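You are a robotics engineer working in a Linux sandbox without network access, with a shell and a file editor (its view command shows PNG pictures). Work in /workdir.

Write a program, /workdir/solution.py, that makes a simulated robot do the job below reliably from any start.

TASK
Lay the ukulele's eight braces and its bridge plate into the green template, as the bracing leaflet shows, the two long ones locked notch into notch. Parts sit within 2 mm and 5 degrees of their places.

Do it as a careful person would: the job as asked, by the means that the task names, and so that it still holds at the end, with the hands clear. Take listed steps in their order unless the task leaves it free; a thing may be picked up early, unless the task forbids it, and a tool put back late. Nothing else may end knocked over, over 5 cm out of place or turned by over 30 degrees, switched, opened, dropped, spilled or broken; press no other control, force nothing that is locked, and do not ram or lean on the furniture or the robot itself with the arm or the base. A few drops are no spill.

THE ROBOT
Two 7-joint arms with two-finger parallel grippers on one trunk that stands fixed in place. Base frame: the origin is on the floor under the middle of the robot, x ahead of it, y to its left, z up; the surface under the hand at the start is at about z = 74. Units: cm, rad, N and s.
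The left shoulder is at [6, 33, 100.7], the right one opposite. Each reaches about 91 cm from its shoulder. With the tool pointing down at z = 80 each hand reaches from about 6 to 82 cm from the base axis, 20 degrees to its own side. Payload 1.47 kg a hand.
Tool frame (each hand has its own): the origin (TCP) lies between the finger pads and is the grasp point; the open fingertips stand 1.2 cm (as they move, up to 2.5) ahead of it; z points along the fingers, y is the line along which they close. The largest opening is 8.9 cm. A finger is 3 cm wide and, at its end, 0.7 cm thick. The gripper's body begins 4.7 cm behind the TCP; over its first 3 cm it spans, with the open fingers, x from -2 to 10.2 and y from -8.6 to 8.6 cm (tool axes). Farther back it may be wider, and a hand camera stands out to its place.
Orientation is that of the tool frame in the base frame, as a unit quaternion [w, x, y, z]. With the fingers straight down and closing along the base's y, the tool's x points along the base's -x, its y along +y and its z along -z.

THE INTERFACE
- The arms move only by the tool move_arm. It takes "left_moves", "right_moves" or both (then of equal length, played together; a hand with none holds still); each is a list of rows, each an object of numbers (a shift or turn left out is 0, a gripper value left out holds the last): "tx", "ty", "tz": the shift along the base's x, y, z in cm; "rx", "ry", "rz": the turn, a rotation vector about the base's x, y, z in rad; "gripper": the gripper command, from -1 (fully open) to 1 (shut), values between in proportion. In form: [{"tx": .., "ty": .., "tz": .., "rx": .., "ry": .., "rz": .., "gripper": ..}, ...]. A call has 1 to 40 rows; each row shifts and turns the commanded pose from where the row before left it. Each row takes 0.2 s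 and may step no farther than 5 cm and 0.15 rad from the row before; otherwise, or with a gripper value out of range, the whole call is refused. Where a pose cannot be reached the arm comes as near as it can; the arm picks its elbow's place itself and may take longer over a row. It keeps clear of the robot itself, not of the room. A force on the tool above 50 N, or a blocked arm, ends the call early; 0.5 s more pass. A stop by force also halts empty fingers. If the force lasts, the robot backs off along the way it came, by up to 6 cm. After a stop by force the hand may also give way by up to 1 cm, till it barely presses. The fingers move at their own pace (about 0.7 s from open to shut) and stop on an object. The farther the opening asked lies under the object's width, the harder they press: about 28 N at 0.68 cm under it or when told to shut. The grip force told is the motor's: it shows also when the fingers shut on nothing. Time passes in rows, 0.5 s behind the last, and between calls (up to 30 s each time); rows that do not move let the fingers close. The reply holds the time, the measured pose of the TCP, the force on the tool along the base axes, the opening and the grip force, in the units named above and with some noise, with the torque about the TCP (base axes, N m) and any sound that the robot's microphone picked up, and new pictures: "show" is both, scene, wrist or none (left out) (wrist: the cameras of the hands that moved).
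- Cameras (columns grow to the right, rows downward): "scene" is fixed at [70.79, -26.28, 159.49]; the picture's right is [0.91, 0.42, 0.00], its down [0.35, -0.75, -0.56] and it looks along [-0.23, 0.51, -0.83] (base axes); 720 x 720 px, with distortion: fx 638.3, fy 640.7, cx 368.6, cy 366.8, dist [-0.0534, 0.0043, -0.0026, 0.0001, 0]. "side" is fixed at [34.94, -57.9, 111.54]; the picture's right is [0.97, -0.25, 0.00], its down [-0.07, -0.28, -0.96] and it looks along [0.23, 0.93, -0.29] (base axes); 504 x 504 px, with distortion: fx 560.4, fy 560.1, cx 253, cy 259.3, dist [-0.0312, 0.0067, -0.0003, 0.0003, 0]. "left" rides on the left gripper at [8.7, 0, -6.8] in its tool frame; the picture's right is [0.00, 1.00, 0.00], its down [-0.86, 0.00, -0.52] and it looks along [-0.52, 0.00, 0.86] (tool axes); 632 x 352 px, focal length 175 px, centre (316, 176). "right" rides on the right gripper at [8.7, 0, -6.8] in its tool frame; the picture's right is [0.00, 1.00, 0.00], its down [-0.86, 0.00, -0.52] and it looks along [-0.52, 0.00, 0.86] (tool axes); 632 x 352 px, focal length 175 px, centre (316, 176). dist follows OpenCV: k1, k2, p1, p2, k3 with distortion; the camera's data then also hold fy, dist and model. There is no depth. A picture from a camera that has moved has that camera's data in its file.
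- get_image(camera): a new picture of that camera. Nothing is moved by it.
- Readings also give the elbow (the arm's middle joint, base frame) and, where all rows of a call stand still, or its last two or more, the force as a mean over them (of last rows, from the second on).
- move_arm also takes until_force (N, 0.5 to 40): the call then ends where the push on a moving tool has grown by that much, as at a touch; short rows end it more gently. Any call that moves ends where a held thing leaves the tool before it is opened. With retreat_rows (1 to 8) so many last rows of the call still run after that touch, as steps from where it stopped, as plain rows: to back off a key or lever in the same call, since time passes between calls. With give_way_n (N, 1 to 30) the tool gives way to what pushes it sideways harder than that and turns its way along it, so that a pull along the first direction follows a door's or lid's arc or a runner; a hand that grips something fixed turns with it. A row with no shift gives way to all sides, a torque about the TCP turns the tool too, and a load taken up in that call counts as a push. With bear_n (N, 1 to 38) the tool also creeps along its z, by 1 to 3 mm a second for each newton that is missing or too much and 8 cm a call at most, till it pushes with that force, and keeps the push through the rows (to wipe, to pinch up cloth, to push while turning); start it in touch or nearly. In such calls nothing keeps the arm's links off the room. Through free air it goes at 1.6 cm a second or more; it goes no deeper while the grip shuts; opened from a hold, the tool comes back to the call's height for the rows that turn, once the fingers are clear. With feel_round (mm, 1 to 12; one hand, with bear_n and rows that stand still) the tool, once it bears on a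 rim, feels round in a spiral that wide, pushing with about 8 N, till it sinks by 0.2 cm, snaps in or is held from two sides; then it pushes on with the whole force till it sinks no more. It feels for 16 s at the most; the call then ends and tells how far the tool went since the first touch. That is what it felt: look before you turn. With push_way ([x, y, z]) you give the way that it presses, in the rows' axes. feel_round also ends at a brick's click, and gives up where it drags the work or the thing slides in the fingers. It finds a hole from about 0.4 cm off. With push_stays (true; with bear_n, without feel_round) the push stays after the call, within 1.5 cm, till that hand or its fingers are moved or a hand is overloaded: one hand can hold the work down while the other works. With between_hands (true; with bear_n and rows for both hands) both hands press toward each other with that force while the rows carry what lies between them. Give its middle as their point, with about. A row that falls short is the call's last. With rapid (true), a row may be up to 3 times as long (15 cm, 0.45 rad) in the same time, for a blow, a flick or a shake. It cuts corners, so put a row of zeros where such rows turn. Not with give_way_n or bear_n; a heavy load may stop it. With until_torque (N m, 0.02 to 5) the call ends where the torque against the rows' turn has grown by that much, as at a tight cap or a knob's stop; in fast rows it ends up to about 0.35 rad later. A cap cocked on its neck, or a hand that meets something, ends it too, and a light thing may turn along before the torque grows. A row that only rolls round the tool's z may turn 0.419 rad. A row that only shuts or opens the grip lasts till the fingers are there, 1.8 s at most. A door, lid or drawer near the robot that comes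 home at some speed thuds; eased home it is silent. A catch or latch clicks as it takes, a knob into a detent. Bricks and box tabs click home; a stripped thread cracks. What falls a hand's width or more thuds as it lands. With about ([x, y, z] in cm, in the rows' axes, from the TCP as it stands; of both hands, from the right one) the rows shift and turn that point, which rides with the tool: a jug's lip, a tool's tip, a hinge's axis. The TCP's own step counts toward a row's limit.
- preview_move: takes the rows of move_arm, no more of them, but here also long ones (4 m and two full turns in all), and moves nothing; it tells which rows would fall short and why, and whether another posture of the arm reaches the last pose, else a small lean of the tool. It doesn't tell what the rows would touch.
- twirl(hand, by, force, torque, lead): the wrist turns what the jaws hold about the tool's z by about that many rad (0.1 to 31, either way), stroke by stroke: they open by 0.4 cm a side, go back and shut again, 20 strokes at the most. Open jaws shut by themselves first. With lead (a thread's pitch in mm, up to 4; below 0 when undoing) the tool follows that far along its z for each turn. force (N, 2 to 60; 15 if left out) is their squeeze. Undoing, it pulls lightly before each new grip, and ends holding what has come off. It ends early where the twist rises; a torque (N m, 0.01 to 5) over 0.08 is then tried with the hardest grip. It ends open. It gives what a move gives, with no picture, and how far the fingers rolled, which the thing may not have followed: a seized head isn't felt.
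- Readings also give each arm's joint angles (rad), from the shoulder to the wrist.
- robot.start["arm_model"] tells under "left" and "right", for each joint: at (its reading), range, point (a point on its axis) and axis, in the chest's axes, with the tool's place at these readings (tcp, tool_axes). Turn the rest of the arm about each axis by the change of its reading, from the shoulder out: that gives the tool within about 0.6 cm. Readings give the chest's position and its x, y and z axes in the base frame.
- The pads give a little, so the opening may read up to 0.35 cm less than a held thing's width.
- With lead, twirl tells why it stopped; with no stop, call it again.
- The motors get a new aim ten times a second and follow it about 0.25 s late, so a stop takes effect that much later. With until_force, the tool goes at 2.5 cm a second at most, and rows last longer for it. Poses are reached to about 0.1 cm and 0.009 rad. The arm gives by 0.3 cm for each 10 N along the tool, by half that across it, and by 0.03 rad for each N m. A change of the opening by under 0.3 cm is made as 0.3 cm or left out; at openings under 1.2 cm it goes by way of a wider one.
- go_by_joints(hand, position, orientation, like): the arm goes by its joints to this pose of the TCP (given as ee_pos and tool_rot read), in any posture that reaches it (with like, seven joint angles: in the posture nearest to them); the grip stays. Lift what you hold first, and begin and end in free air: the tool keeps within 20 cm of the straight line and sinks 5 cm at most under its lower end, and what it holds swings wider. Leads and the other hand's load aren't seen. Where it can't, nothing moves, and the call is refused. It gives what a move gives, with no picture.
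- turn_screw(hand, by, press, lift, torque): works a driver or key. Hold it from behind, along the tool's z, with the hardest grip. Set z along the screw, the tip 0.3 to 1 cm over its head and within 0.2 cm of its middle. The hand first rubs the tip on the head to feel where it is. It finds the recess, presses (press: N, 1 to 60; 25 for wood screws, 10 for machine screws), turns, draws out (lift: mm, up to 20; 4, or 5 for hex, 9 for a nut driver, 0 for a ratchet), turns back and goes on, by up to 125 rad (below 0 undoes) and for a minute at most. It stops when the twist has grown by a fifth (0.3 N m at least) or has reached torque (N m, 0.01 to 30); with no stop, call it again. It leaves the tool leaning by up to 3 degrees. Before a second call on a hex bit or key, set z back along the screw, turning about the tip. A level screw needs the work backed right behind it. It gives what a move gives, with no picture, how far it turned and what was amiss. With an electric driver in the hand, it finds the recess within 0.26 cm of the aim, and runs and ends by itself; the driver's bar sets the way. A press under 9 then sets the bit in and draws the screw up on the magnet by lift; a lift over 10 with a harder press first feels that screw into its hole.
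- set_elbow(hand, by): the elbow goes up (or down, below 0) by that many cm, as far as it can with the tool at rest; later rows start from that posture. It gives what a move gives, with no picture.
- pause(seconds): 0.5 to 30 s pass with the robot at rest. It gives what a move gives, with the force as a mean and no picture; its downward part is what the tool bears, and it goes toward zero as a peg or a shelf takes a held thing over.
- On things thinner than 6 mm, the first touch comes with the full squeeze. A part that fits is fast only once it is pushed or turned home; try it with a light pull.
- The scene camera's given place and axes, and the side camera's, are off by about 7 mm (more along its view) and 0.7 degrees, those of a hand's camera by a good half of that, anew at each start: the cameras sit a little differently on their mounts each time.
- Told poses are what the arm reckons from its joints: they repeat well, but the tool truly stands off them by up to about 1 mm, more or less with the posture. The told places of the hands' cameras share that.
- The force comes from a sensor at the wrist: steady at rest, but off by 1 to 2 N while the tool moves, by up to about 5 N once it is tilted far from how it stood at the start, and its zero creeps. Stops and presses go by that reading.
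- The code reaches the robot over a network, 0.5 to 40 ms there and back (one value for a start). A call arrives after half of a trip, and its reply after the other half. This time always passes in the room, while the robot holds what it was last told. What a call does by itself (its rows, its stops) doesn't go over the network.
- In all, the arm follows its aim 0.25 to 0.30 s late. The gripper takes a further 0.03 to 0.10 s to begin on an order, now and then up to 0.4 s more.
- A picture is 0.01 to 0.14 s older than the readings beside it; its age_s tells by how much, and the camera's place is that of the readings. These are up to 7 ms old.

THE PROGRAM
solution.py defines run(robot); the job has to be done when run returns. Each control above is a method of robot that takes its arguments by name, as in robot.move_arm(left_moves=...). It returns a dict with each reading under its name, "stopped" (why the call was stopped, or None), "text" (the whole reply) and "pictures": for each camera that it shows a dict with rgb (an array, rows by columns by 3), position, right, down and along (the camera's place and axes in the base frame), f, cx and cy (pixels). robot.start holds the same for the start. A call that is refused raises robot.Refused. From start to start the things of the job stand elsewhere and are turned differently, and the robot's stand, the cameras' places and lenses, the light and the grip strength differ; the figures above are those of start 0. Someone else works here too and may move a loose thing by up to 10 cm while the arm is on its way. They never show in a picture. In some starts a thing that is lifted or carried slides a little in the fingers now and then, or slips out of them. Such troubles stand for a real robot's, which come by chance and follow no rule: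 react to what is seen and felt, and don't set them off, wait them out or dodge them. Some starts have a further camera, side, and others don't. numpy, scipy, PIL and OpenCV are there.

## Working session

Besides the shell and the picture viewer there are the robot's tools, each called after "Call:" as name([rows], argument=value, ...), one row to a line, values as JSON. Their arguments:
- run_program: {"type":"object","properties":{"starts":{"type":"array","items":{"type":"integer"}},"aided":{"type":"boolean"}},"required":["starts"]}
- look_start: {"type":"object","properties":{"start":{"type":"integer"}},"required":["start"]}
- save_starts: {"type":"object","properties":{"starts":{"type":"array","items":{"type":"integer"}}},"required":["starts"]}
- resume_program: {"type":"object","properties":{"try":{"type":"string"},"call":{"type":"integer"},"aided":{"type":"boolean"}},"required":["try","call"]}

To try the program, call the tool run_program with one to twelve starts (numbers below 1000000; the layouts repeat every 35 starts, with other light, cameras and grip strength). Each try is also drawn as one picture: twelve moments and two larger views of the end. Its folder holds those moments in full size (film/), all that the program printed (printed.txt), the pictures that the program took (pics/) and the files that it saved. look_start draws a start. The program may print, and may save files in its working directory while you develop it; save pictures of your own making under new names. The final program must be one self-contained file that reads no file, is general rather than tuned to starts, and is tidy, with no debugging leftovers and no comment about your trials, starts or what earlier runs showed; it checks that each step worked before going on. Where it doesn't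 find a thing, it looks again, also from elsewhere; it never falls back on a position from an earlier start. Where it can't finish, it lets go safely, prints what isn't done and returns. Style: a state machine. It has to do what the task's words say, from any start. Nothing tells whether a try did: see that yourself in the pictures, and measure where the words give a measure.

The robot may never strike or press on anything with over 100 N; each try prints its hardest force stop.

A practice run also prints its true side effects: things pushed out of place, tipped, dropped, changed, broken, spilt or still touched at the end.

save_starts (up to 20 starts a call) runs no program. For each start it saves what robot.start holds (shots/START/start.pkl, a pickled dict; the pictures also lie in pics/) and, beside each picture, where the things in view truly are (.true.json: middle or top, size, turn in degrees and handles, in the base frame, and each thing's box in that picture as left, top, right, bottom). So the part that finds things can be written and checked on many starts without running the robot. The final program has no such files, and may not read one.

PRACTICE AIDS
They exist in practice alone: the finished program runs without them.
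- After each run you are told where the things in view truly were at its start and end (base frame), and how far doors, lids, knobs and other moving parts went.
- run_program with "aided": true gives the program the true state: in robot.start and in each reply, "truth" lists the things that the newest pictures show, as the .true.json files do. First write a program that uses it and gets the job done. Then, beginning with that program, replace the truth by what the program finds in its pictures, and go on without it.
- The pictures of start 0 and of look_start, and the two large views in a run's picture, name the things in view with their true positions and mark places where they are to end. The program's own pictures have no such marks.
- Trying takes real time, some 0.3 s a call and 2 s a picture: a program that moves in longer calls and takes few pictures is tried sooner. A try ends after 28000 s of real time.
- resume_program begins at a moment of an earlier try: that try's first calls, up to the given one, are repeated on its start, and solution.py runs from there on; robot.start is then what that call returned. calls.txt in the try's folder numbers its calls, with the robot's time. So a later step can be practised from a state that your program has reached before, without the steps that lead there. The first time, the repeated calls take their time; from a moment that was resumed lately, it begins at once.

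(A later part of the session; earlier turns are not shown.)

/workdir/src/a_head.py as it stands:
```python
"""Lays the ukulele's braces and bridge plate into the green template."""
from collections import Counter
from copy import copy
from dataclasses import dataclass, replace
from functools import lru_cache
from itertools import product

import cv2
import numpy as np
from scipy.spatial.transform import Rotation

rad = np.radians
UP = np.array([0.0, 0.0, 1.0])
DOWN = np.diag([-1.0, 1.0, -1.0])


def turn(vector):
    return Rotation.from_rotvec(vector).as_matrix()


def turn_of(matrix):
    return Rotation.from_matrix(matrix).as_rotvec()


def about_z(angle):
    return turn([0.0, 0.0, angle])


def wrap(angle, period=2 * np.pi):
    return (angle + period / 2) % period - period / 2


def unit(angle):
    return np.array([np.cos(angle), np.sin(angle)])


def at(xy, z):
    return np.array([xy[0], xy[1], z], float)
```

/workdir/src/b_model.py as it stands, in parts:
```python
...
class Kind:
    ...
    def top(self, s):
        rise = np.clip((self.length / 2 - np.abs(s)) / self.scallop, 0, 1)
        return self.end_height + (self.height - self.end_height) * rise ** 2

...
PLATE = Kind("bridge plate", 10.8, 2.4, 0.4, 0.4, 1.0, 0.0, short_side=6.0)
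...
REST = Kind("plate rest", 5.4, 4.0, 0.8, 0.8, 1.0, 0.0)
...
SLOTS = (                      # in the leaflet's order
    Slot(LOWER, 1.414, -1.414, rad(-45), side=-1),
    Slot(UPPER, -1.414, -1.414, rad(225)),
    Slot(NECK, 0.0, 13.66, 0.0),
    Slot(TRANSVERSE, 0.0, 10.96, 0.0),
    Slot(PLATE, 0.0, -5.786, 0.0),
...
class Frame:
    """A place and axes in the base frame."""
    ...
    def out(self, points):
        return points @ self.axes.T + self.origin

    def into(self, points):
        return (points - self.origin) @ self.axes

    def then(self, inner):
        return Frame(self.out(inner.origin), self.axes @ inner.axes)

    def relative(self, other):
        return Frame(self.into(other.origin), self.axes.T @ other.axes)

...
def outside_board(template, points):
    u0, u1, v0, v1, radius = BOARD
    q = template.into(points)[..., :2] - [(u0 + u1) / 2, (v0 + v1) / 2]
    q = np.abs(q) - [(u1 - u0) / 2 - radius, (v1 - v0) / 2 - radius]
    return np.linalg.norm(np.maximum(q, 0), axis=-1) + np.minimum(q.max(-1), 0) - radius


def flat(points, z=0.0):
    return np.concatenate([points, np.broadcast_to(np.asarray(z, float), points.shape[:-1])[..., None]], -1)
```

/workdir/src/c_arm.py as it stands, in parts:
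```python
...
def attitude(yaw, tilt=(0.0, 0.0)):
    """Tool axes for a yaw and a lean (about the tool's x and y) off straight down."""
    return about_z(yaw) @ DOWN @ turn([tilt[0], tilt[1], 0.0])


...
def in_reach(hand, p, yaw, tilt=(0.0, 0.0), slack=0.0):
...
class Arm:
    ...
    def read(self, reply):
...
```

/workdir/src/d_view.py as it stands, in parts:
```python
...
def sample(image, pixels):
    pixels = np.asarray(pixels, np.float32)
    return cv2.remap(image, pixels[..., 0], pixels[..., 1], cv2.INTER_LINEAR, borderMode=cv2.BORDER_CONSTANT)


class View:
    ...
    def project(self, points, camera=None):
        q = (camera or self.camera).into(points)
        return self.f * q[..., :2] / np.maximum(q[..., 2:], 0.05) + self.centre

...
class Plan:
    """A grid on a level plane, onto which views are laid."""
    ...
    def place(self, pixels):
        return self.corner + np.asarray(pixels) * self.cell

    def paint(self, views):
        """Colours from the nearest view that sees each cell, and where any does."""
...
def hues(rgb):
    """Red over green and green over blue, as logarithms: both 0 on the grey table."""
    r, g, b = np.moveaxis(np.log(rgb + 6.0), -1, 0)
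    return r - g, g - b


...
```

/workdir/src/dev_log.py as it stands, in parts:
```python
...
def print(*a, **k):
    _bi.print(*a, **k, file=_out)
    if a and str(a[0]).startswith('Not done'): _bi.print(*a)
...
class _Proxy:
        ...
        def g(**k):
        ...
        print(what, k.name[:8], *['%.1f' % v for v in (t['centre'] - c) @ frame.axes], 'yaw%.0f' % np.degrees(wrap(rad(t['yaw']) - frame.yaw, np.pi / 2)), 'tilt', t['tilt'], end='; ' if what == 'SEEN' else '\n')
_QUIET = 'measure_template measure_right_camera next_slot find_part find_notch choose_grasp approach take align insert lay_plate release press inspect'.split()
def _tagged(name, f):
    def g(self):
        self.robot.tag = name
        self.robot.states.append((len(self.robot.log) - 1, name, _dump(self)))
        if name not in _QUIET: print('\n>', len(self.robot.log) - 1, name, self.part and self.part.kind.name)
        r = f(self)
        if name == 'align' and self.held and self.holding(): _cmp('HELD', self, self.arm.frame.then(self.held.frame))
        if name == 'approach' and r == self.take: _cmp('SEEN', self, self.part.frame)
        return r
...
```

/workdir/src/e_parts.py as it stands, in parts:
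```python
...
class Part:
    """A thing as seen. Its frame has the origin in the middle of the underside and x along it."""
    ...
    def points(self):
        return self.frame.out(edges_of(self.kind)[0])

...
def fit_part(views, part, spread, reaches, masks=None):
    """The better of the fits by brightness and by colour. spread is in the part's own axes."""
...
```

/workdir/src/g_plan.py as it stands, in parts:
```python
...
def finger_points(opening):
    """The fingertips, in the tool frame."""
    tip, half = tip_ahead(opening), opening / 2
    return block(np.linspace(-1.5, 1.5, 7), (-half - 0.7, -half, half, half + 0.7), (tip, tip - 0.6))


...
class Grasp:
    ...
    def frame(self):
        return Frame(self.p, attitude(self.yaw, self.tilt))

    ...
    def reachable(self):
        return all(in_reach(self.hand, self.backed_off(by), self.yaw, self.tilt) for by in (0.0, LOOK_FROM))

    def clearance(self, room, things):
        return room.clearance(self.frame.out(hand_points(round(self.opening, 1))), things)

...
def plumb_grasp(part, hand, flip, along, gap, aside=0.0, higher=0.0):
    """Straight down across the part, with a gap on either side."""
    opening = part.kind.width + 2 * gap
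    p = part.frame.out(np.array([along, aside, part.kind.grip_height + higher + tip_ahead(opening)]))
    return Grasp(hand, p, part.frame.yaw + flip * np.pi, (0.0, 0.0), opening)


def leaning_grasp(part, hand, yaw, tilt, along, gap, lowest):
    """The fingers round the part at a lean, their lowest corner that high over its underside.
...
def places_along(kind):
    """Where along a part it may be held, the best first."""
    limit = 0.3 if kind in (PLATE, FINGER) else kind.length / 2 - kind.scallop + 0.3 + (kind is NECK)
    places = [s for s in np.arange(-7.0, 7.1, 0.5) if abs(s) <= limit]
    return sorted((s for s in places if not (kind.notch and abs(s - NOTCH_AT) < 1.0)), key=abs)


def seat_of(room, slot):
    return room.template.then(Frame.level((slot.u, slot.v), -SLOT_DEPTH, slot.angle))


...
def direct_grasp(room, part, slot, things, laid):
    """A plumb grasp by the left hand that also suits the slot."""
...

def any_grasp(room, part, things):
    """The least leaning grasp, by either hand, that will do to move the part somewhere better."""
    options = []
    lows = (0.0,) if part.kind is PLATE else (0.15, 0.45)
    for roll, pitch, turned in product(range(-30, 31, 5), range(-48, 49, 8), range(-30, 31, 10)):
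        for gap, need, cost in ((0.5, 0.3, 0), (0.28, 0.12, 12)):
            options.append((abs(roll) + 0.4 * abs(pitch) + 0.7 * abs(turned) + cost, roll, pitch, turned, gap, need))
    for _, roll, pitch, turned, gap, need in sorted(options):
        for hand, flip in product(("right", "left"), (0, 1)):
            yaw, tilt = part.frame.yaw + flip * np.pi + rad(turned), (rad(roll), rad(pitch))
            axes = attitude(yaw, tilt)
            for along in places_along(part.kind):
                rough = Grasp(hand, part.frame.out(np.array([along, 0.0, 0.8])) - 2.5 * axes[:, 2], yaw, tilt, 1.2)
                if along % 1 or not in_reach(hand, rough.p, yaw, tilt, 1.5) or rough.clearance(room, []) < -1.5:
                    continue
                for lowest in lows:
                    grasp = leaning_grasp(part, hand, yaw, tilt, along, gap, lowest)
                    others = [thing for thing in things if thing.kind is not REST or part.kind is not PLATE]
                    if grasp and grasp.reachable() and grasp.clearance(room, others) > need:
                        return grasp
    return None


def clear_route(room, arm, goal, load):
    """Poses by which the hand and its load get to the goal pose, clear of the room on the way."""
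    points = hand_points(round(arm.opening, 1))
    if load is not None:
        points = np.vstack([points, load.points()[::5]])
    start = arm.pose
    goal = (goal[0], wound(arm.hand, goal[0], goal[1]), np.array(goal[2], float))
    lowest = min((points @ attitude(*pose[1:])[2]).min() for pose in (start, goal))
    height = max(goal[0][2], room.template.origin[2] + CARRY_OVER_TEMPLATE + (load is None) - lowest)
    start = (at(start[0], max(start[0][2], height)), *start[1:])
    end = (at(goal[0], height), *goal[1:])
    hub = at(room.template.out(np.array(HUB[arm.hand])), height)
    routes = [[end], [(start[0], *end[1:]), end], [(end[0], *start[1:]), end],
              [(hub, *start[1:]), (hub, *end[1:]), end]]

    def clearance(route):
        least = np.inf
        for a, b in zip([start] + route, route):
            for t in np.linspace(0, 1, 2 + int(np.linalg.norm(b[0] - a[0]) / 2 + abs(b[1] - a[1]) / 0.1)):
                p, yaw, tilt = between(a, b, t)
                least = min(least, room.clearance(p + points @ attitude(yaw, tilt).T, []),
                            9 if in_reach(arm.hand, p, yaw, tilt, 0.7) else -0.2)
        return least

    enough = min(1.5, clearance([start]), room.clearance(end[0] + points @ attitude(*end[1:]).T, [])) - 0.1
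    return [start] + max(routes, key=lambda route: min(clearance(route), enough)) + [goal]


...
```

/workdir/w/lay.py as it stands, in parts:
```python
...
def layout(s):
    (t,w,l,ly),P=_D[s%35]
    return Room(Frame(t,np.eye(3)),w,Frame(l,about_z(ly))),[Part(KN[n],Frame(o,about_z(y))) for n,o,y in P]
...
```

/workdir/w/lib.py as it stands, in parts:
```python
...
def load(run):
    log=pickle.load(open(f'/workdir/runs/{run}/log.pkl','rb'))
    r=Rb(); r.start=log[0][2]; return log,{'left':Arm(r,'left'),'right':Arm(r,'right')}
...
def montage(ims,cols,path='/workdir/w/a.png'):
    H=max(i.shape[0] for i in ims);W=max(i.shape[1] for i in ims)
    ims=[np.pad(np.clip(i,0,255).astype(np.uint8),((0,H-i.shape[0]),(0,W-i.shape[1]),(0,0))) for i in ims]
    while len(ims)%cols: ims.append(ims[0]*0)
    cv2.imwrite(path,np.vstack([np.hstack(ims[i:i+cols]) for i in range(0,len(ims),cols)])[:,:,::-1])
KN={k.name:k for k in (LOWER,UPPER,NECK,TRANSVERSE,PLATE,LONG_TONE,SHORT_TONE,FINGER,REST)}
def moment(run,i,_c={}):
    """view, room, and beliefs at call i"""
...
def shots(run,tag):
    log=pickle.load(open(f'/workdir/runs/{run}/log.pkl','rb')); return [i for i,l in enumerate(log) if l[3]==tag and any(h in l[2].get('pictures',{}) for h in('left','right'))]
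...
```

```bash
cd /workdir; cat runs/013_start14/printed.txt | head -20; cat > w/c2.py <<'E'
import pickle,sys,numpy as np
log=pickle.load(open(f'/workdir/runs/{sys.argv[1]}/log.pkl','rb'))
for i in range(int(sys.argv[2]),min(len(log),int(sys.argv[3])+1)):
    n,k,o,t=log[i]; h='right' if ('right_moves' in k or k.get('hand')=='right') else 'left'
    print(i,t,n[:2],h[0],o['time'],len(k.get(h+'_moves',[])),o[h+'_ee_pos'],'o',o[h+'_opening'],'g',o[h+'_grasp_force'],'f',o[h+'_ft_force'],(o.get('stopped') or '')[:120])
E
python3 w/c2.py 014_start14 158 166;python3 w/c2.py 011_start0 104 112; for r in 011_start0 014_start14 013_start0 013_start14; do head -c 1500 runs/$r/printed.txt | grep -i -A3 "side eff"; done
```

```text
notch -0.78 0.0 0.84
SEEN lower cr -0.2 -0.0 -0.1 yaw0 tilt 0; HELD lower cr -0.2 0.1 -0.5 yaw0 tilt 6
H -0.60 -0.28 1.08 F-1,-1,2 | A -0.51 -0.28 0.31 F0,-0,0 | B1 -0.55 0.01 0.30 F-0,-1,1 | C -0.54 0.02 0.16 F0,-1,4 | D1 0.27 0.00 0.11 F-1,1,0 | E 0.28 0.01 -0.02 F-4,-2,7
notch 0.01 0.62 0.94
SEEN upper cr 0.1 -0.0 -0.1 yaw0 tilt 0; HELD upper cr 0.1 0.0 0.0 yaw0 tilt 0
H -0.77 -0.23 1.99 F-0,-0,-0 | A -0.82 -0.16 1.45 F-0,-0,1 | B1 -0.82 0.07 1.10 F0,-1,0 | D1 0.34 0.04 0.83 F-1,-1,-0 | E 0.12 0.13 0.46 F-2,-1,6
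SEEN neck bra -0.1 0.0 -0.0 yaw1 tilt 0; HELD neck bra -0.0 -0.0 -0.0 yaw0 tilt 1
H -0.65 -0.17 1.02 F-0,-1,-0 | A -0.63 -0.15 0.51 F-0,-0,-0 | B1 -0.57 0.04 0.26 F-0,-2,1 | C -0.62 0.05 0.17 F1,-0,5 | D1 0.21 0.03 0.25 F-1,-1,-0 | E 0.17 0.04 -0.01 F2,-0,7
SEEN transver -0.1 -0.1 -0.0 yaw0 tilt 0; HELD transver -0.0 0.0 -0.0 yaw0 tilt 0
H -0.62 -0.22 0.82 F0,-0,-1 | A -0.65 -0.23 0.53 F-0,0,0 | B1 -0.63 0.05 0.40 F-0,-1,-0 | C -0.71 0.02 0.16 F-0,-2,3 | D1 0.21 0.04 0.20 F-2,-1,0 | E 0.20 0.04 0.12 F3,-1,7
SEEN bridge p -0.0 -0.0 -0.0 yaw0 tilt 0; > set_aside bridge plate
SEEN bridge p 0.0 0.1 -0.0 yaw1 tilt 0; HELD bridge p 0.0 -0.0 0.0 yaw0 tilt 0
H -0.04 -0.43 0.97 F0,0,-1 | A -0.01 -0.44 0.38 F0,0,-0 | B1 -0.01 -0.41 0.38 F-0,0,1 | C 0.05 -0.47 0.35 F-1,1,3
SEEN long ton -0.1 -0.1 -0.1 yaw1 tilt 0; HELD long ton -0.1 -0.0 -0.0 yaw0 tilt 0
H -0.63 -0.20 0.98 F-0,-0,-0 | A -0.64 -0.20 0.57 F-0,-0,1 | B1 -0.62 0.10 0.26 F0,-1,0 | C -0.66 0.10 0.19 F1,-1,4 | D1 0.09 0.08 0.21 F-1,-1,1 | E 0.02 0.07 -0.00 F2,-1,5
SEEN short to -0.0 -0.1 -0.0 yaw0 tilt 0; HELD short to -0.1 0.0 0.0 yaw0 tilt 1
H -0.67 -0.21 0.98 F-0,0,-0 | A -0.71 -0.20 0.52 F-0,-0,0 | B1 -0.67 0.09 0.24 F-0,-1,-0 | C -0.69 0.07 0.18 F1,-0,4 | D1 0.04 0.08 0.22 F-1,-1,1 | E -0.01 0.08 -0.06 F2,-1,8
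SEEN finger b -0.1 -0.0 -0.0 yaw0 tilt 0; HELD finger b -0.1 -0.0 0.1 yaw0 tilt 0
H -0.59 -0.18 1.03 F-0,0,0 | A -0.59 -0.18 0.48 F-0,0,0 | B1 -0.57 0.01 0.27 F-1,-0,1 | C -0.62 0.06 0.20 F1,-3,3 | D1 0.09 0.06 0.13 F-2,-0,0 | E 0.09 0.07 -0.04 F2,-2,6
SEEN finger b -0.1 0.1 -0.0 yaw0 tilt 0; > set_aside finger brace
158 set_aside mo l 274.4 2 [56.83, -7.12, 81.08] o 3.59 g 0.1 f [0.3, 0.1, 0.2] 
159 approach mo l 276.4 7 [56.78, -12.87, 80.96] o 3.59 g 0.0 f [0.2, 0.2, -0.1] 
160 take mo l 277.5 2 [56.84, -9.01, 78.6] o 3.59 g 0.2 f [0.2, 0.1, -0.1] 
161 take mo l 278.8 4 [56.86, -9.07, 76.99] o 3.59 g 0.0 f [0.0, 0.1, -0.3] 
162 take mo l 280.9 8 [56.84, -9.09, 76.49] o 3.59 g 0.1 f [0.2, 0.4, 0.5] stopped in row 8 (left hand): the force on the tool changed by as much as was asked; the commanded pose now lies on the 
163 take mo l 282.1 2 [56.86, -9.08, 76.54] o 2.42 g 27.4 f [0.7, 0.5, 1.1] 
164 take mo l 283.0 2 [56.78, -9.03, 78.42] o 2.42 g 0.4 f [0.3, 0.4, -0.5] 
165 align mo l 286.1 15 [61.36, 16.56, 80.83] o 0.0 g 22.5 f [0.5, 0.3, -0.4] stopped in row 12 (left hand): the held thing left the tool; the commanded pose is now the measured one
166 dropped mo l 287.4 2 [61.35, 16.53, 80.82] o 3.39 g 0.0 f [0.3, -0.1, -0.2] 
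104 lost mo l 224.1 2 [44.7, -3.23, 81.17] o 0.0 g 21.3 f [-0.1, -0.3, 0.3] 
105 lost mo l 226.2 8 [45.6, -10.13, 89.65] o 0.0 g 20.9 f [-4.4, 33.5, 6.4] 
106 approach mo l 228.7 7 [39.43, -4.31, 81.23] o 3.61 g 0.1 f [-0.1, -0.1, 0.4] 
107 take mo l 229.4 1 [39.5, -4.44, 78.88] o 3.61 g 0.0 f [0.1, -0.1, 0.4] 
108 take mo l 231.0 5 [39.5, -4.43, 76.67] o 3.61 g 0.1 f [0.2, -0.2, 0.5] 
109 take mo l 232.1 2 [39.5, -4.43, 76.68] o 2.39 g 28.3 f [0.2, -0.3, 0.7] 
110 take mo l 233.1 2 [39.44, -4.39, 78.64] o 2.39 g 28.3 f [-0.1, -0.1, 0.2] 
111 align mo l 235.9 15 [57.96, 13.03, 80.96] o 0.0 g 22.4 f [0.1, -0.5, 0.8] stopped in row 12 (left hand): the held thing left the tool; the commanded pose is now the measured one
112 dropped mo l 237.3 2 [57.95, 13.05, 80.97] o 3.4 g 0.2 f [0.2, 0.0, 0.5] 
```

```bash
cd /workdir; python3 - <<'E'
import re
p='src/g_plan.py'; s=open(p).read()
a=s.index('def any_grasp'); b=s.index('def clear_route')
new='''def any_grasp(room, part, things):
    """The least leaning grasp, by either hand, that will do to move the part somewhere better."""
    options = []
    lows = (0.0,) if part.kind is PLATE else (0.15, 0.45)
    for roll, pitch, turned in product(range(-30, 31, 5), range(-48, 49, 8), range(-30, 31, 10)):
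        for gap, need, cost in ((0.5, 0.3, 0), (0.28, 0.12, 12)):
            options.append((abs(roll) + 0.4 * abs(pitch) + 0.7 * abs(turned) + cost, roll, pitch, turned, gap, need))
    for _, roll, pitch, turned, gap, need in sorted(options):
        for hand, flip in product(("right", "left"), (0, 1)):
            yaw, tilt = part.frame.yaw + flip * np.pi + rad(turned), (rad(roll), rad(pitch))
            axes = attitude(yaw, tilt)
            for along in places_along(part.kind):
                rough = Grasp(hand, part.frame.out(np.array([along, 0.0, 0.8])) - 2.5 * axes[:, 2], yaw, tilt, 1.2)
                if along % 1 or not in_reach(hand, rough.p, yaw, tilt, 1.5) or rough.clearance(room, []) < -1.5:
                    continue
                for lowest in lows:
                    grasp = leaning_grasp(part, hand, yaw, tilt, along, gap, lowest)
                    others = [thing for thing in things if thing.kind is not REST or part.kind is not PLATE]
                    if grasp and grasp.reachable() and grasp.clearance(room, others) > need:
                        return grasp
    return None


def touches(room, part, things):
    """Ways to press the shut fingers on the part's top, the plainest first."""
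    options = [(abs(roll) + abs(pitch) + 0.1 * abs(wrap(turned, 180)) + 30 * abs(aside) + 2 * abs(along) + cost,
                roll, pitch, turned, aside, along, need)
               for roll, pitch in product(range(-40, 41, 10), repeat=2) for turned in range(0, 360, 30)
               for aside in ((0.0, -0.3, 0.3) if part.kind.width > 1 or not (roll or pitch) else (0.0,))
               for along in places_along(part.kind) if along % 2 == 0 for need, cost in ((0.5, 0), (0.15, 25))]
    for _, roll, pitch, turned, aside, along, need in sorted(options):
        yaw, tilt = part.frame.yaw + rad(turned), (rad(roll), rad(pitch))
        tips = finger_points(0.0) @ attitude(yaw, tilt).T
        p = part.frame.out(np.array([along, aside, part.kind.height])) - tips[tips[:, 2] < tips[:, 2].min() + 0.01].mean(0)
        for hand in ("left", "right"):
            touch = Grasp(hand, p, yaw, tilt, 0.0)
            if touch.reachable() and touch.clearance(room, things) > need:
                yield touch


def elbow_room(room, part, things):
    """How clear of all else the best plumb grasp of the part is."""
    grasps = [plumb_grasp(part, hand, flip, along, 0.6) for hand in ("left", "right") for flip in (0, 1)
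              for along in places_along(part.kind) if along % 2 == 0]
    return max((grasp.clearance(room, things) for grasp in grasps if grasp.reachable()), default=-9.0)


def any_drag(room, part, things):
    """A touch on the part, and a shift along the table under it that leaves more room to grasp."""
    raised = part.points() + 0.05 * UP
    gap = min(room.clearance(raised, things), 0.4) - 0.05
    now, shifts = elbow_room(room, part, things), []
    for angle in rad(np.arange(0, 360, 10)):
        if abs(np.sin(angle)) * part.kind.height > 0.8 * part.kind.width:        # it would roll over
            continue
        for distance in np.arange(1.0, 15.0):
            shift = flat(distance * unit(part.frame.yaw + angle))
            if room.clearance(raised + shift, things) < gap:
                break
            there = Part(part.kind, Frame(part.frame.origin + shift, part.frame.axes))
            gain = min(elbow_room(room, there, things), 0.9) - now
            if gain > 0.2:
                shifts.append((0.04 * distance - gain, tuple(shift)))
    best = (0.0, None, None)
    for touch in islice(touches(room, part, things), 12 * bool(shifts)):
        for cost, shift in sorted(shifts):
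            if cost > best[0] - 0.2 * (best[1] is not None):
                break
            way = [replace(touch, p=touch.p + share * np.array(shift)) for share in (1.0, 0.75, 0.5, 0.25)]
            if all(step.reachable() and step.clearance(room, things) > 0.15 for step in way):
                best = (cost, touch, np.array(shift))
                break
    return best[1:]


'''
s=s[:a]+new+s[b:]
open(p,'w').write(s)
p='src/a_head.py'; s=open(p).read().replace('import product','import islice, product'); open(p,'w').write(s)
E
cat > w/p2.py <<'E'
exec(open('/workdir/w/lay.py').read())
for s in (2,3,8,11,13,19,21,30,32):
    room,P=layout(s); laid=[]
    for slot in SLOTS:
        c=[p for p in P if p.kind is slot.kind]
        if not c: continue
        part=c[0]; P=[p for p in P if p is not part]
        if not direct_grasp(room,part,slot,P+laid,laid) and elbow_room(room,part,P+laid)<0.3:
            t0=time.time(); t,d=any_drag(room,part,P+laid)
            print(s,part.kind.name,part.middle,'room %.2f'%elbow_room(room,part,P+laid),t and (t.hand,np.degrees(wrap(t.yaw-part.frame.yaw)).round(),np.degrees(t.tilt),round(t.clearance(room,P+laid),2),d,round(elbow_room(room,Part(part.kind,Frame(part.frame.origin+d,part.frame.axes)),P+laid),2)),round(time.time()-t0,1),flush=True)
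        laid.append(Part(slot.kind,seat_of(room,slot)))
E
python3 w/p2.py
```

```text
2 finger brace [57.5  4.6 74.5] room -0.83 ('left', np.float64(-120.0), array([  0., -10.]), 0.58, array([-4.24, -2.65,  0.  ]), 1.24) 0.3
3 neck brace [59.5 61.  74.4] room -2.68 ('left', np.float64(-180.0), array([30.,  0.]), 1.5, array([-1.302, -3.782,  0.   ]), 1.1) 1.9
3 bridge plate [64.5 -9.  75. ] room -0.00 ('right', np.float64(90.0), array([0., 0.]), 0.6, array([-6.,  0.,  0.]), 1.2) 0.9
8 neck brace [67.  45.4 74.4] room -0.07 ('left', np.float64(-180.0), array([0., 0.]), 0.67, array([1.312, 1.509, 0.   ]), 0.77) 0.4
8 bridge plate [64.4 -9.4 75. ] room -0.00 ('right', np.float64(90.0), array([0., 0.]), 0.6, array([-5.996,  0.209,  0.   ]), 1.14) 0.7
8 finger brace [57.4  4.5 74.5] room -0.71 ('right', np.float64(-30.0), array([  0., -10.]), 0.55, array([ 4.286, -2.575,  0.   ]), 1.28) 0.2
11 neck brace [60.6 65.9 74.4] room -2.50 ('left', np.float64(0.0), array([30.,  0.]), 1.48, array([-1.627, -3.654,  0.   ]), 1.15) 1.6
13 lower cross brace [59.5  66.3  74.75] room -2.63 ('left', np.float64(-180.0), array([-30.,   0.]), 1.2, array([-10.401,  -3.581,   0.   ]), 0.95) 1.4
13 neck brace [63.3 50.1 74.4] room -0.28 ('left', np.float64(-180.0), array([0., 0.]), 0.65, array([-10.76 ,   2.287,   0.   ]), 1.17) 0.4
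19 neck brace [75.9 60.5 74.4] room -9.00 ('left', np.float64(-30.0), array([20.,  0.]), 0.52, array([-1.498, -3.709,  0.   ]), 0.93) 0.8
19 bridge plate [69.4 -4.1 75. ] room -0.00 ('right', np.float64(90.0), array([0., 0.]), 0.6, array([-5.999, -0.105,  0.   ]), 1.14) 0.7
21 lower cross brace [60.9  65.   74.75] room -0.54 ('left', np.float64(0.0), array([-20.,   0.]), 0.91, array([ 2.598, -1.5  ,  0.   ]), 0.96) 1.0
21 neck brace [54.3 50.3 74.4] room -0.07 ('left', np.float64(-180.0), array([0., 0.]), 0.64, array([-3.654,  1.627,  0.   ]), 1.13) 0.5
21 bridge plate [73.7 -1.1 75. ] room -9.00 ('right', np.float64(-180.0), array([-10.,   0.]), 4.62, array([-3.995,  0.209,  0.   ]), 4.13) 0.4
30 bridge plate [73.5  1.4 75. ] room -9.00 ('left', np.float64(90.0), array([ 0., 10.]), 0.6, array([-5.926,  0.939,  0.   ]), 1.14) 0.4
30 long tone bar [76.9  18.3  74.65] room -9.00 ('left', np.float64(0.0), array([-10.,   0.]), 0.59, array([-0.342,  0.94 ,  0.   ]), -0.94) 0.2
32 neck brace [47.  22.4 74.4] room -0.88 ('left', np.float64(-180.0), array([-10.,   0.]), 0.55, array([-2.998, -0.105,  0.   ]), 1.52) 1.7
32 bridge plate [71.4  0.6 75. ] room -9.00 ('left', np.float64(-180.0), array([-10.,   0.]), 5.21, array([-1.992, -0.174,  0.   ]), 2.51) 0.4
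```

```bash
cd /workdir; cat > w/h1.py <<'E'
exec(open('/workdir/w/lib.py').read())
R=[]
for run in sorted(os.listdir('/workdir/runs')):
    if run[:3] not in('013','014'): continue
    for i in shots(run,'align'):
        m=moment(run,i)
        if m.held is None: continue
        v=m.view; g=Part(m.held.kind,v.tool.then(m.held.frame))
        f=fit_part([v],g,np.array([0.4,0.03,0.4,0.01,0.08,0.004]),(8,5,3,2))
        d=g.frame.relative(f.frame); e=np.r_[d.origin,np.degrees(turn_of(d.axes))]
        R.append((g.kind.name,run,i,e,f.score,f.ends))
for k in KN:
    r=[x for x in R if x[0]==k]
    if not r: continue
    E=np.array([x[3] for x in r])[:,[0,2,4]]; print(k,len(r),'med',np.median(E,0),'mad',np.median(abs(E-np.median(E,0)),0),'score',np.percentile([x[4] for x in r],[0,20,50]))
    for x in r:
        if abs(x[3][0])>.3 or abs(x[3][2])>.25 or abs(x[3][4])>2.5: print('   ',x[1],x[2],x[3][[0,2,4]],round(x[4],2),x[5])
E
python3 w/h1.py
```

```text
lower cross brace 16 med [0.019 0.09  0.033] mad [0.049 0.058 0.554] score [0.924 0.945 1.   ]
    013_start14 40 [-0.011 -0.299 -6.126] 0.99 (1.0, None)
    014_start1 42 [0.105 0.696 0.849] 0.96 (0.0, 1.0)
upper cross brace 16 med [0.009 0.059 0.82 ] mad [0.053 0.033 0.339] score [0.987 1.    1.   ]
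neck brace 16 med [0.024 0.092 0.029] mad [0.026 0.051 0.601] score [0.778 0.833 0.836]
transverse bar 16 med [0.023 0.157 0.048] mad [0.026 0.047 0.262] score [0.965 1.    1.   ]
    013_start0 80 [-0.151  0.588  0.172] 1.0 (1.0, 1.0)
    013_start22 94 [0.016 0.242 2.803] 1.0 (1.0, 1.0)
bridge plate 15 med [-0.291 -0.339 -0.317] mad [0.039 0.032 0.205] score [0.045 0.782 0.849]
    013_start0 106 [-0.275 -0.256 -0.551] 0.85 (0.9565217391304348, 0.8181818181818182)
    013_start12 130 [-0.376 -0.457 -0.166] 0.9 (1.0, 1.0)
    013_start14 122 [-0.426 -0.339 -0.65 ] 0.75 (0.9565217391304348, 0.5384615384615384)
    013_start22 109 [-0.218 -0.261 -0.112] 0.87 (0.9411764705882353, 0.8)
    013_start24 105 [-0.33  -0.359 -0.469] 0.9 (1.0, 0.8666666666666667)
    013_start4 129 [-0.226 -0.371 -0.415] 0.9 (0.9411764705882353, 1.0)
    013_start7 103 [-0.33  -0.337 -0.317] 0.76 (1.0, 0.6923076923076923)
    014_start1 155 [-0.379 -0.362 -0.148] 0.8 (0.782608695652174, 0.875)
    014_start10 167 [-0.445 -0.313 -0.176] 0.79 (0.782608695652174, 0.8235294117647058)
    014_start22 159 [-0.281 -0.359  0.711] 0.89 (1.0, 0.75)
    014_start24 155 [-0.291 -0.336 -1.   ] 0.86 (1.0, 0.8)
    014_start4 180 [-0.276 -0.433 -0.041] 0.84 (0.7647058823529411, 0.8333333333333334)
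    014_start5 169 [-0.252 -0.414 -0.232] 0.91 (0.9411764705882353, 1.0)
    014_start7 153 [-0.31  -0.293 -0.575] 0.81 (0.9090909090909091, 0.6363636363636364)
long tone bar 14 med [-0.012  0.094  0.168] mad [0.049 0.046 0.384] score [0.939 1.    1.   ]
    014_start5 190 [ 0.03   0.285 -0.875] 1.0 (1.0, 1.0)
short tone bar 14 med [ 0.041  0.147 -0.078] mad [0.034 0.068 0.318] score [0.897 1.    1.   ]
    013_start24 137 [-0.031  0.294  0.879] 0.9 (1.0, 1.0)
    014_start5 213 [ 0.066  0.282 -1.376] 1.0 (1.0, 1.0)
finger brace 28 med [0.   0.05 0.  ] mad [0.083 0.05  0.192] score [0.    0.35  0.483]
    013_start12 192 [-0.024  0.078 -3.934] 0.8 (1.0, 0.75)
    013_start14 173 [-0.211  0.311 -8.265] 0.88 (1.0, 0.8333333333333334)
    014_start1 252 [-0.253  0.155 -2.95 ] 0.79 (1.0, 0.75)
    014_start10 234 [ 0.077 -0.038 -2.751] 0.73 (1.0, 0.6666666666666666)
    014_start7 225 [-0.135  0.096 -2.825] 0.64 (1.0, 0.5833333333333334)
```

```bash
cd /workdir; cat > w/m1.py <<'E'
exec(open('/workdir/w/lib.py').read())
ims=[]
for run in ('014_start1','014_start14','014_start22'):
    I=shots(run,'measure_template')[:5]; V=[moment(run,i).view for i in I]; room=moment(run,I[0]).room
    x,y,z=room.template.origin; plan=Plan(x-17,x+17,y-23,y+21,z,0.1); c,seen=plan.paint(V)
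    b=cv2.morphologyEx(np.log(cv2.GaussianBlur(c,(0,0),1.0)[...,0]+6),cv2.MORPH_TOPHAT,np.ones((21,21),np.uint8))
    ims+=[c[::-1]*1.2,np.repeat(b[::-1,:,None],3,2)*400]
montage(ims[0::2]+ims[1::2],3)
E
python3 w/m1.py
```

```text
(no output)
```

View /workdir/w/a.png

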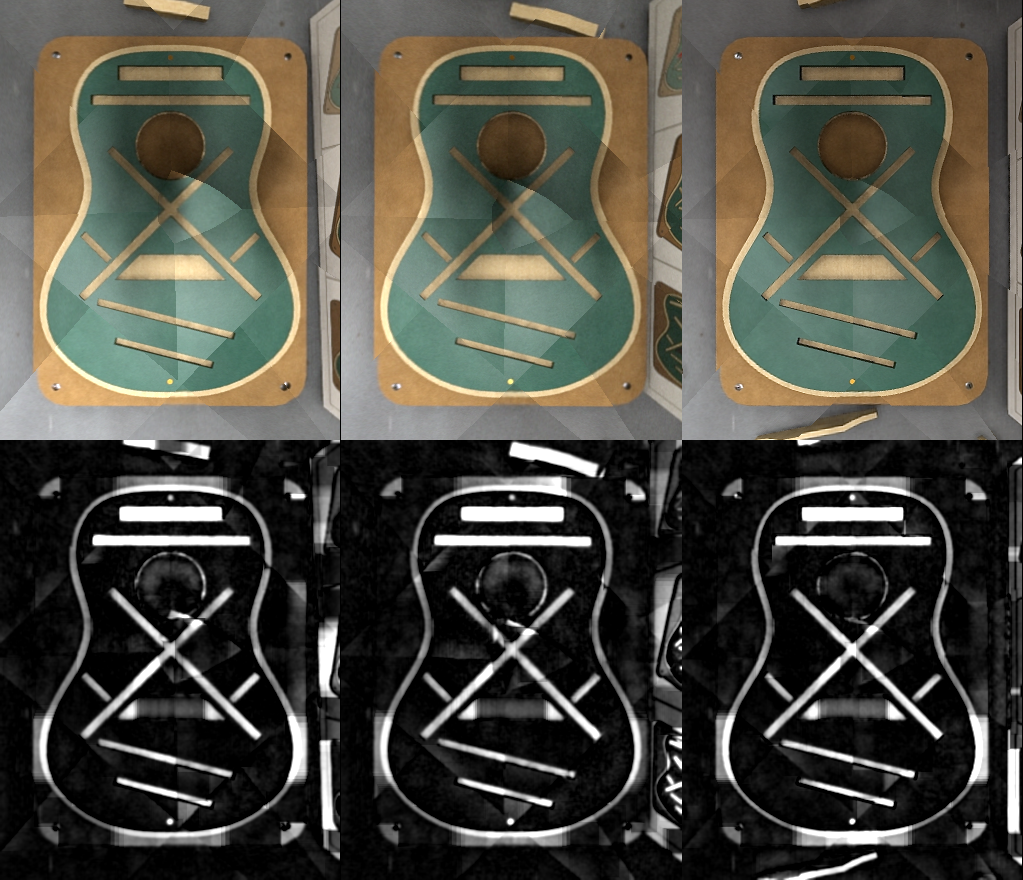

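```bash
cd /workdir; cat > w/m2.py <<'E'
exec(open('/workdir/w/lib.py').read())
out=[]
for run in ('014_start1','014_start14','014_start22','014_start7'):
    I=shots(run,'measure_template')[:5]; V=[moment(run,i).view for i in I]; room=moment(run,I[0]).room
    x,y,z=room.template.origin; plan=Plan(x-17,x+17,y-23,y+21,z-.15,0.05); c,seen=plan.paint(V)
    red,yel=hues(cv2.GaussianBlur(c,(0,0),1.5)); g=((red<-0.05)&(yel>-0.1)).astype(np.uint8)
    g[outside_board(room.template,plan.points)>-0.3]=0
    g=cv2.morphologyEx(g,cv2.MORPH_OPEN,np.ones((5,5),np.uint8))
    k=max(cv2.findContours(g,cv2.RETR_EXTERNAL,cv2.CHAIN_APPROX_NONE)[0],key=cv2.contourArea)[:,0]
    q=room.template.into(flat(plan.place(k),z))[:,:2]; a=np.degrees(np.arctan2(abs(q[:,0]),q[:,1])); r=np.linalg.norm(q,axis=1)
    out.append([np.median(r[abs(a-t)<0.8]) for t in range(0,181,10)])
    def at_(u,v): 
        p=((room.template.out(np.array([u,v,0]))[:2]-plan.corner)/plan.cell).astype(int); return c[p[1],p[0]].round(),round(float(red[p[1],p[0]]),2),round(float(yel[p[1],p[0]]),2)
    print('green',at_(-6,-15),'slot',at_(0,-5.8),'board',at_(-11,5),'board2',at_(11,-18),'hole',at_(0,6.4))
    h=(red>0.1)&(np.linalg.norm(room.template.into(plan.points)[...,:2]-[0,6.4],axis=-1)<3.9); h=cv2.morphologyEx(h.astype(np.uint8),cv2.MORPH_OPEN,np.ones((25,25),np.uint8))
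    (cx,cy),rr=cv2.minEnclosingCircle(np.argwhere(h)[:,::-1].astype(np.float32)); print(room.template.into(at(plan.place([cx,cy]),z)),rr*.05)
print(np.round(np.median(out,0),1).tolist()); print(np.ptp(out,axis=0))
for run in ('014_start1','014_start14','014_start22','014_start7'):
  for i in shots(run,'approach')[:3]:
    m=moment(run,i); v=m.view; p=moment(run,i+1).part; c=sample(v.rgb,v.project(p.frame.out(np.array([[s,0,p.kind.top(s)] for s in (1,2.2,3)])))[None])[0].mean(0); print(c.round(),np.round(hues(c),2),end=' ')
  print()
E
python3 w/m2.py
```

```text
green (array([101., 137., 124.], dtype=float32), -0.29, 0.1) slot (array([203., 180., 140.], dtype=float32), 0.12, 0.25) board (array([123.,  93.,  57.], dtype=float32), 0.26, 0.46) board2 (array([149., 117.,  76.], dtype=float32), 0.23, 0.4) hole (array([49., 35., 18.], dtype=float32), 0.3, 0.54)
[-0.027  6.409 -0.   ] 3.391009521484375
green (array([ 88., 118., 106.], dtype=float32), -0.28, 0.1) slot (array([195., 173., 136.], dtype=float32), 0.12, 0.24) board (array([136., 103.,  63.], dtype=float32), 0.26, 0.45) board2 (array([135., 102.,  66.], dtype=float32), 0.25, 0.42) hole (array([53., 38., 19.], dtype=float32), 0.28, 0.56)
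[-0.006  6.384 -0.   ] 3.3949592590332034
green (array([ 78., 105.,  96.], dtype=float32), -0.28, 0.09) slot (array([185., 164., 126.], dtype=float32), 0.12, 0.26) board (array([113.,  84.,  52.], dtype=float32), 0.28, 0.44) board2 (array([126.,  94.,  58.], dtype=float32), 0.27, 0.45) hole (array([64., 45., 25.], dtype=float32), 0.31, 0.5)
[-0.001  6.392 -0.   ] 3.3965476989746097
green (array([100., 133., 122.], dtype=float32), -0.27, 0.08) slot (array([213., 190., 150.], dtype=float32), 0.11, 0.23) board (array([148., 113.,  73.], dtype=float32), 0.26, 0.41) board2 (array([155., 119.,  77.], dtype=float32), 0.25, 0.4) hole (array([61., 42., 22.], dtype=float32), 0.32, 0.52)
[-0.004  6.398  0.   ] 3.385252380371094
[15.9, 16.0, 16.3, 15.9, 14.4, 11.9, 9.5, 8.3, 8.0, 8.2, 9.0, 10.7, 13.5, 16.1, 17.7, 18.4, 18.6, 18.5, 18.3]
[0.05  0.038 0.043 0.053 0.032 0.051 0.034 0.023 0.04  0.05  0.054 0.081 0.012 0.019 0.054 0.057 0.053 0.024 0.1  ]
[57. 47. 28.] [0.18 0.43] [61. 49. 30.] [0.19 0.43] [74. 62. 41.] [0.16 0.38] 
[86. 72. 48.] [0.16 0.36] [56. 47. 27.] [0.16 0.46] [71. 59. 38.] [0.18 0.39] 
[114.  95.  65.] [0.17 0.34] [68. 55. 33.] [0.2  0.44] [91. 74. 49.] [0.2  0.36] 
[134. 114.  81.] [0.16 0.32] [106.  90.  66.] [0.15 0.29] [126. 107.  77.] [0.16 0.31] 
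```

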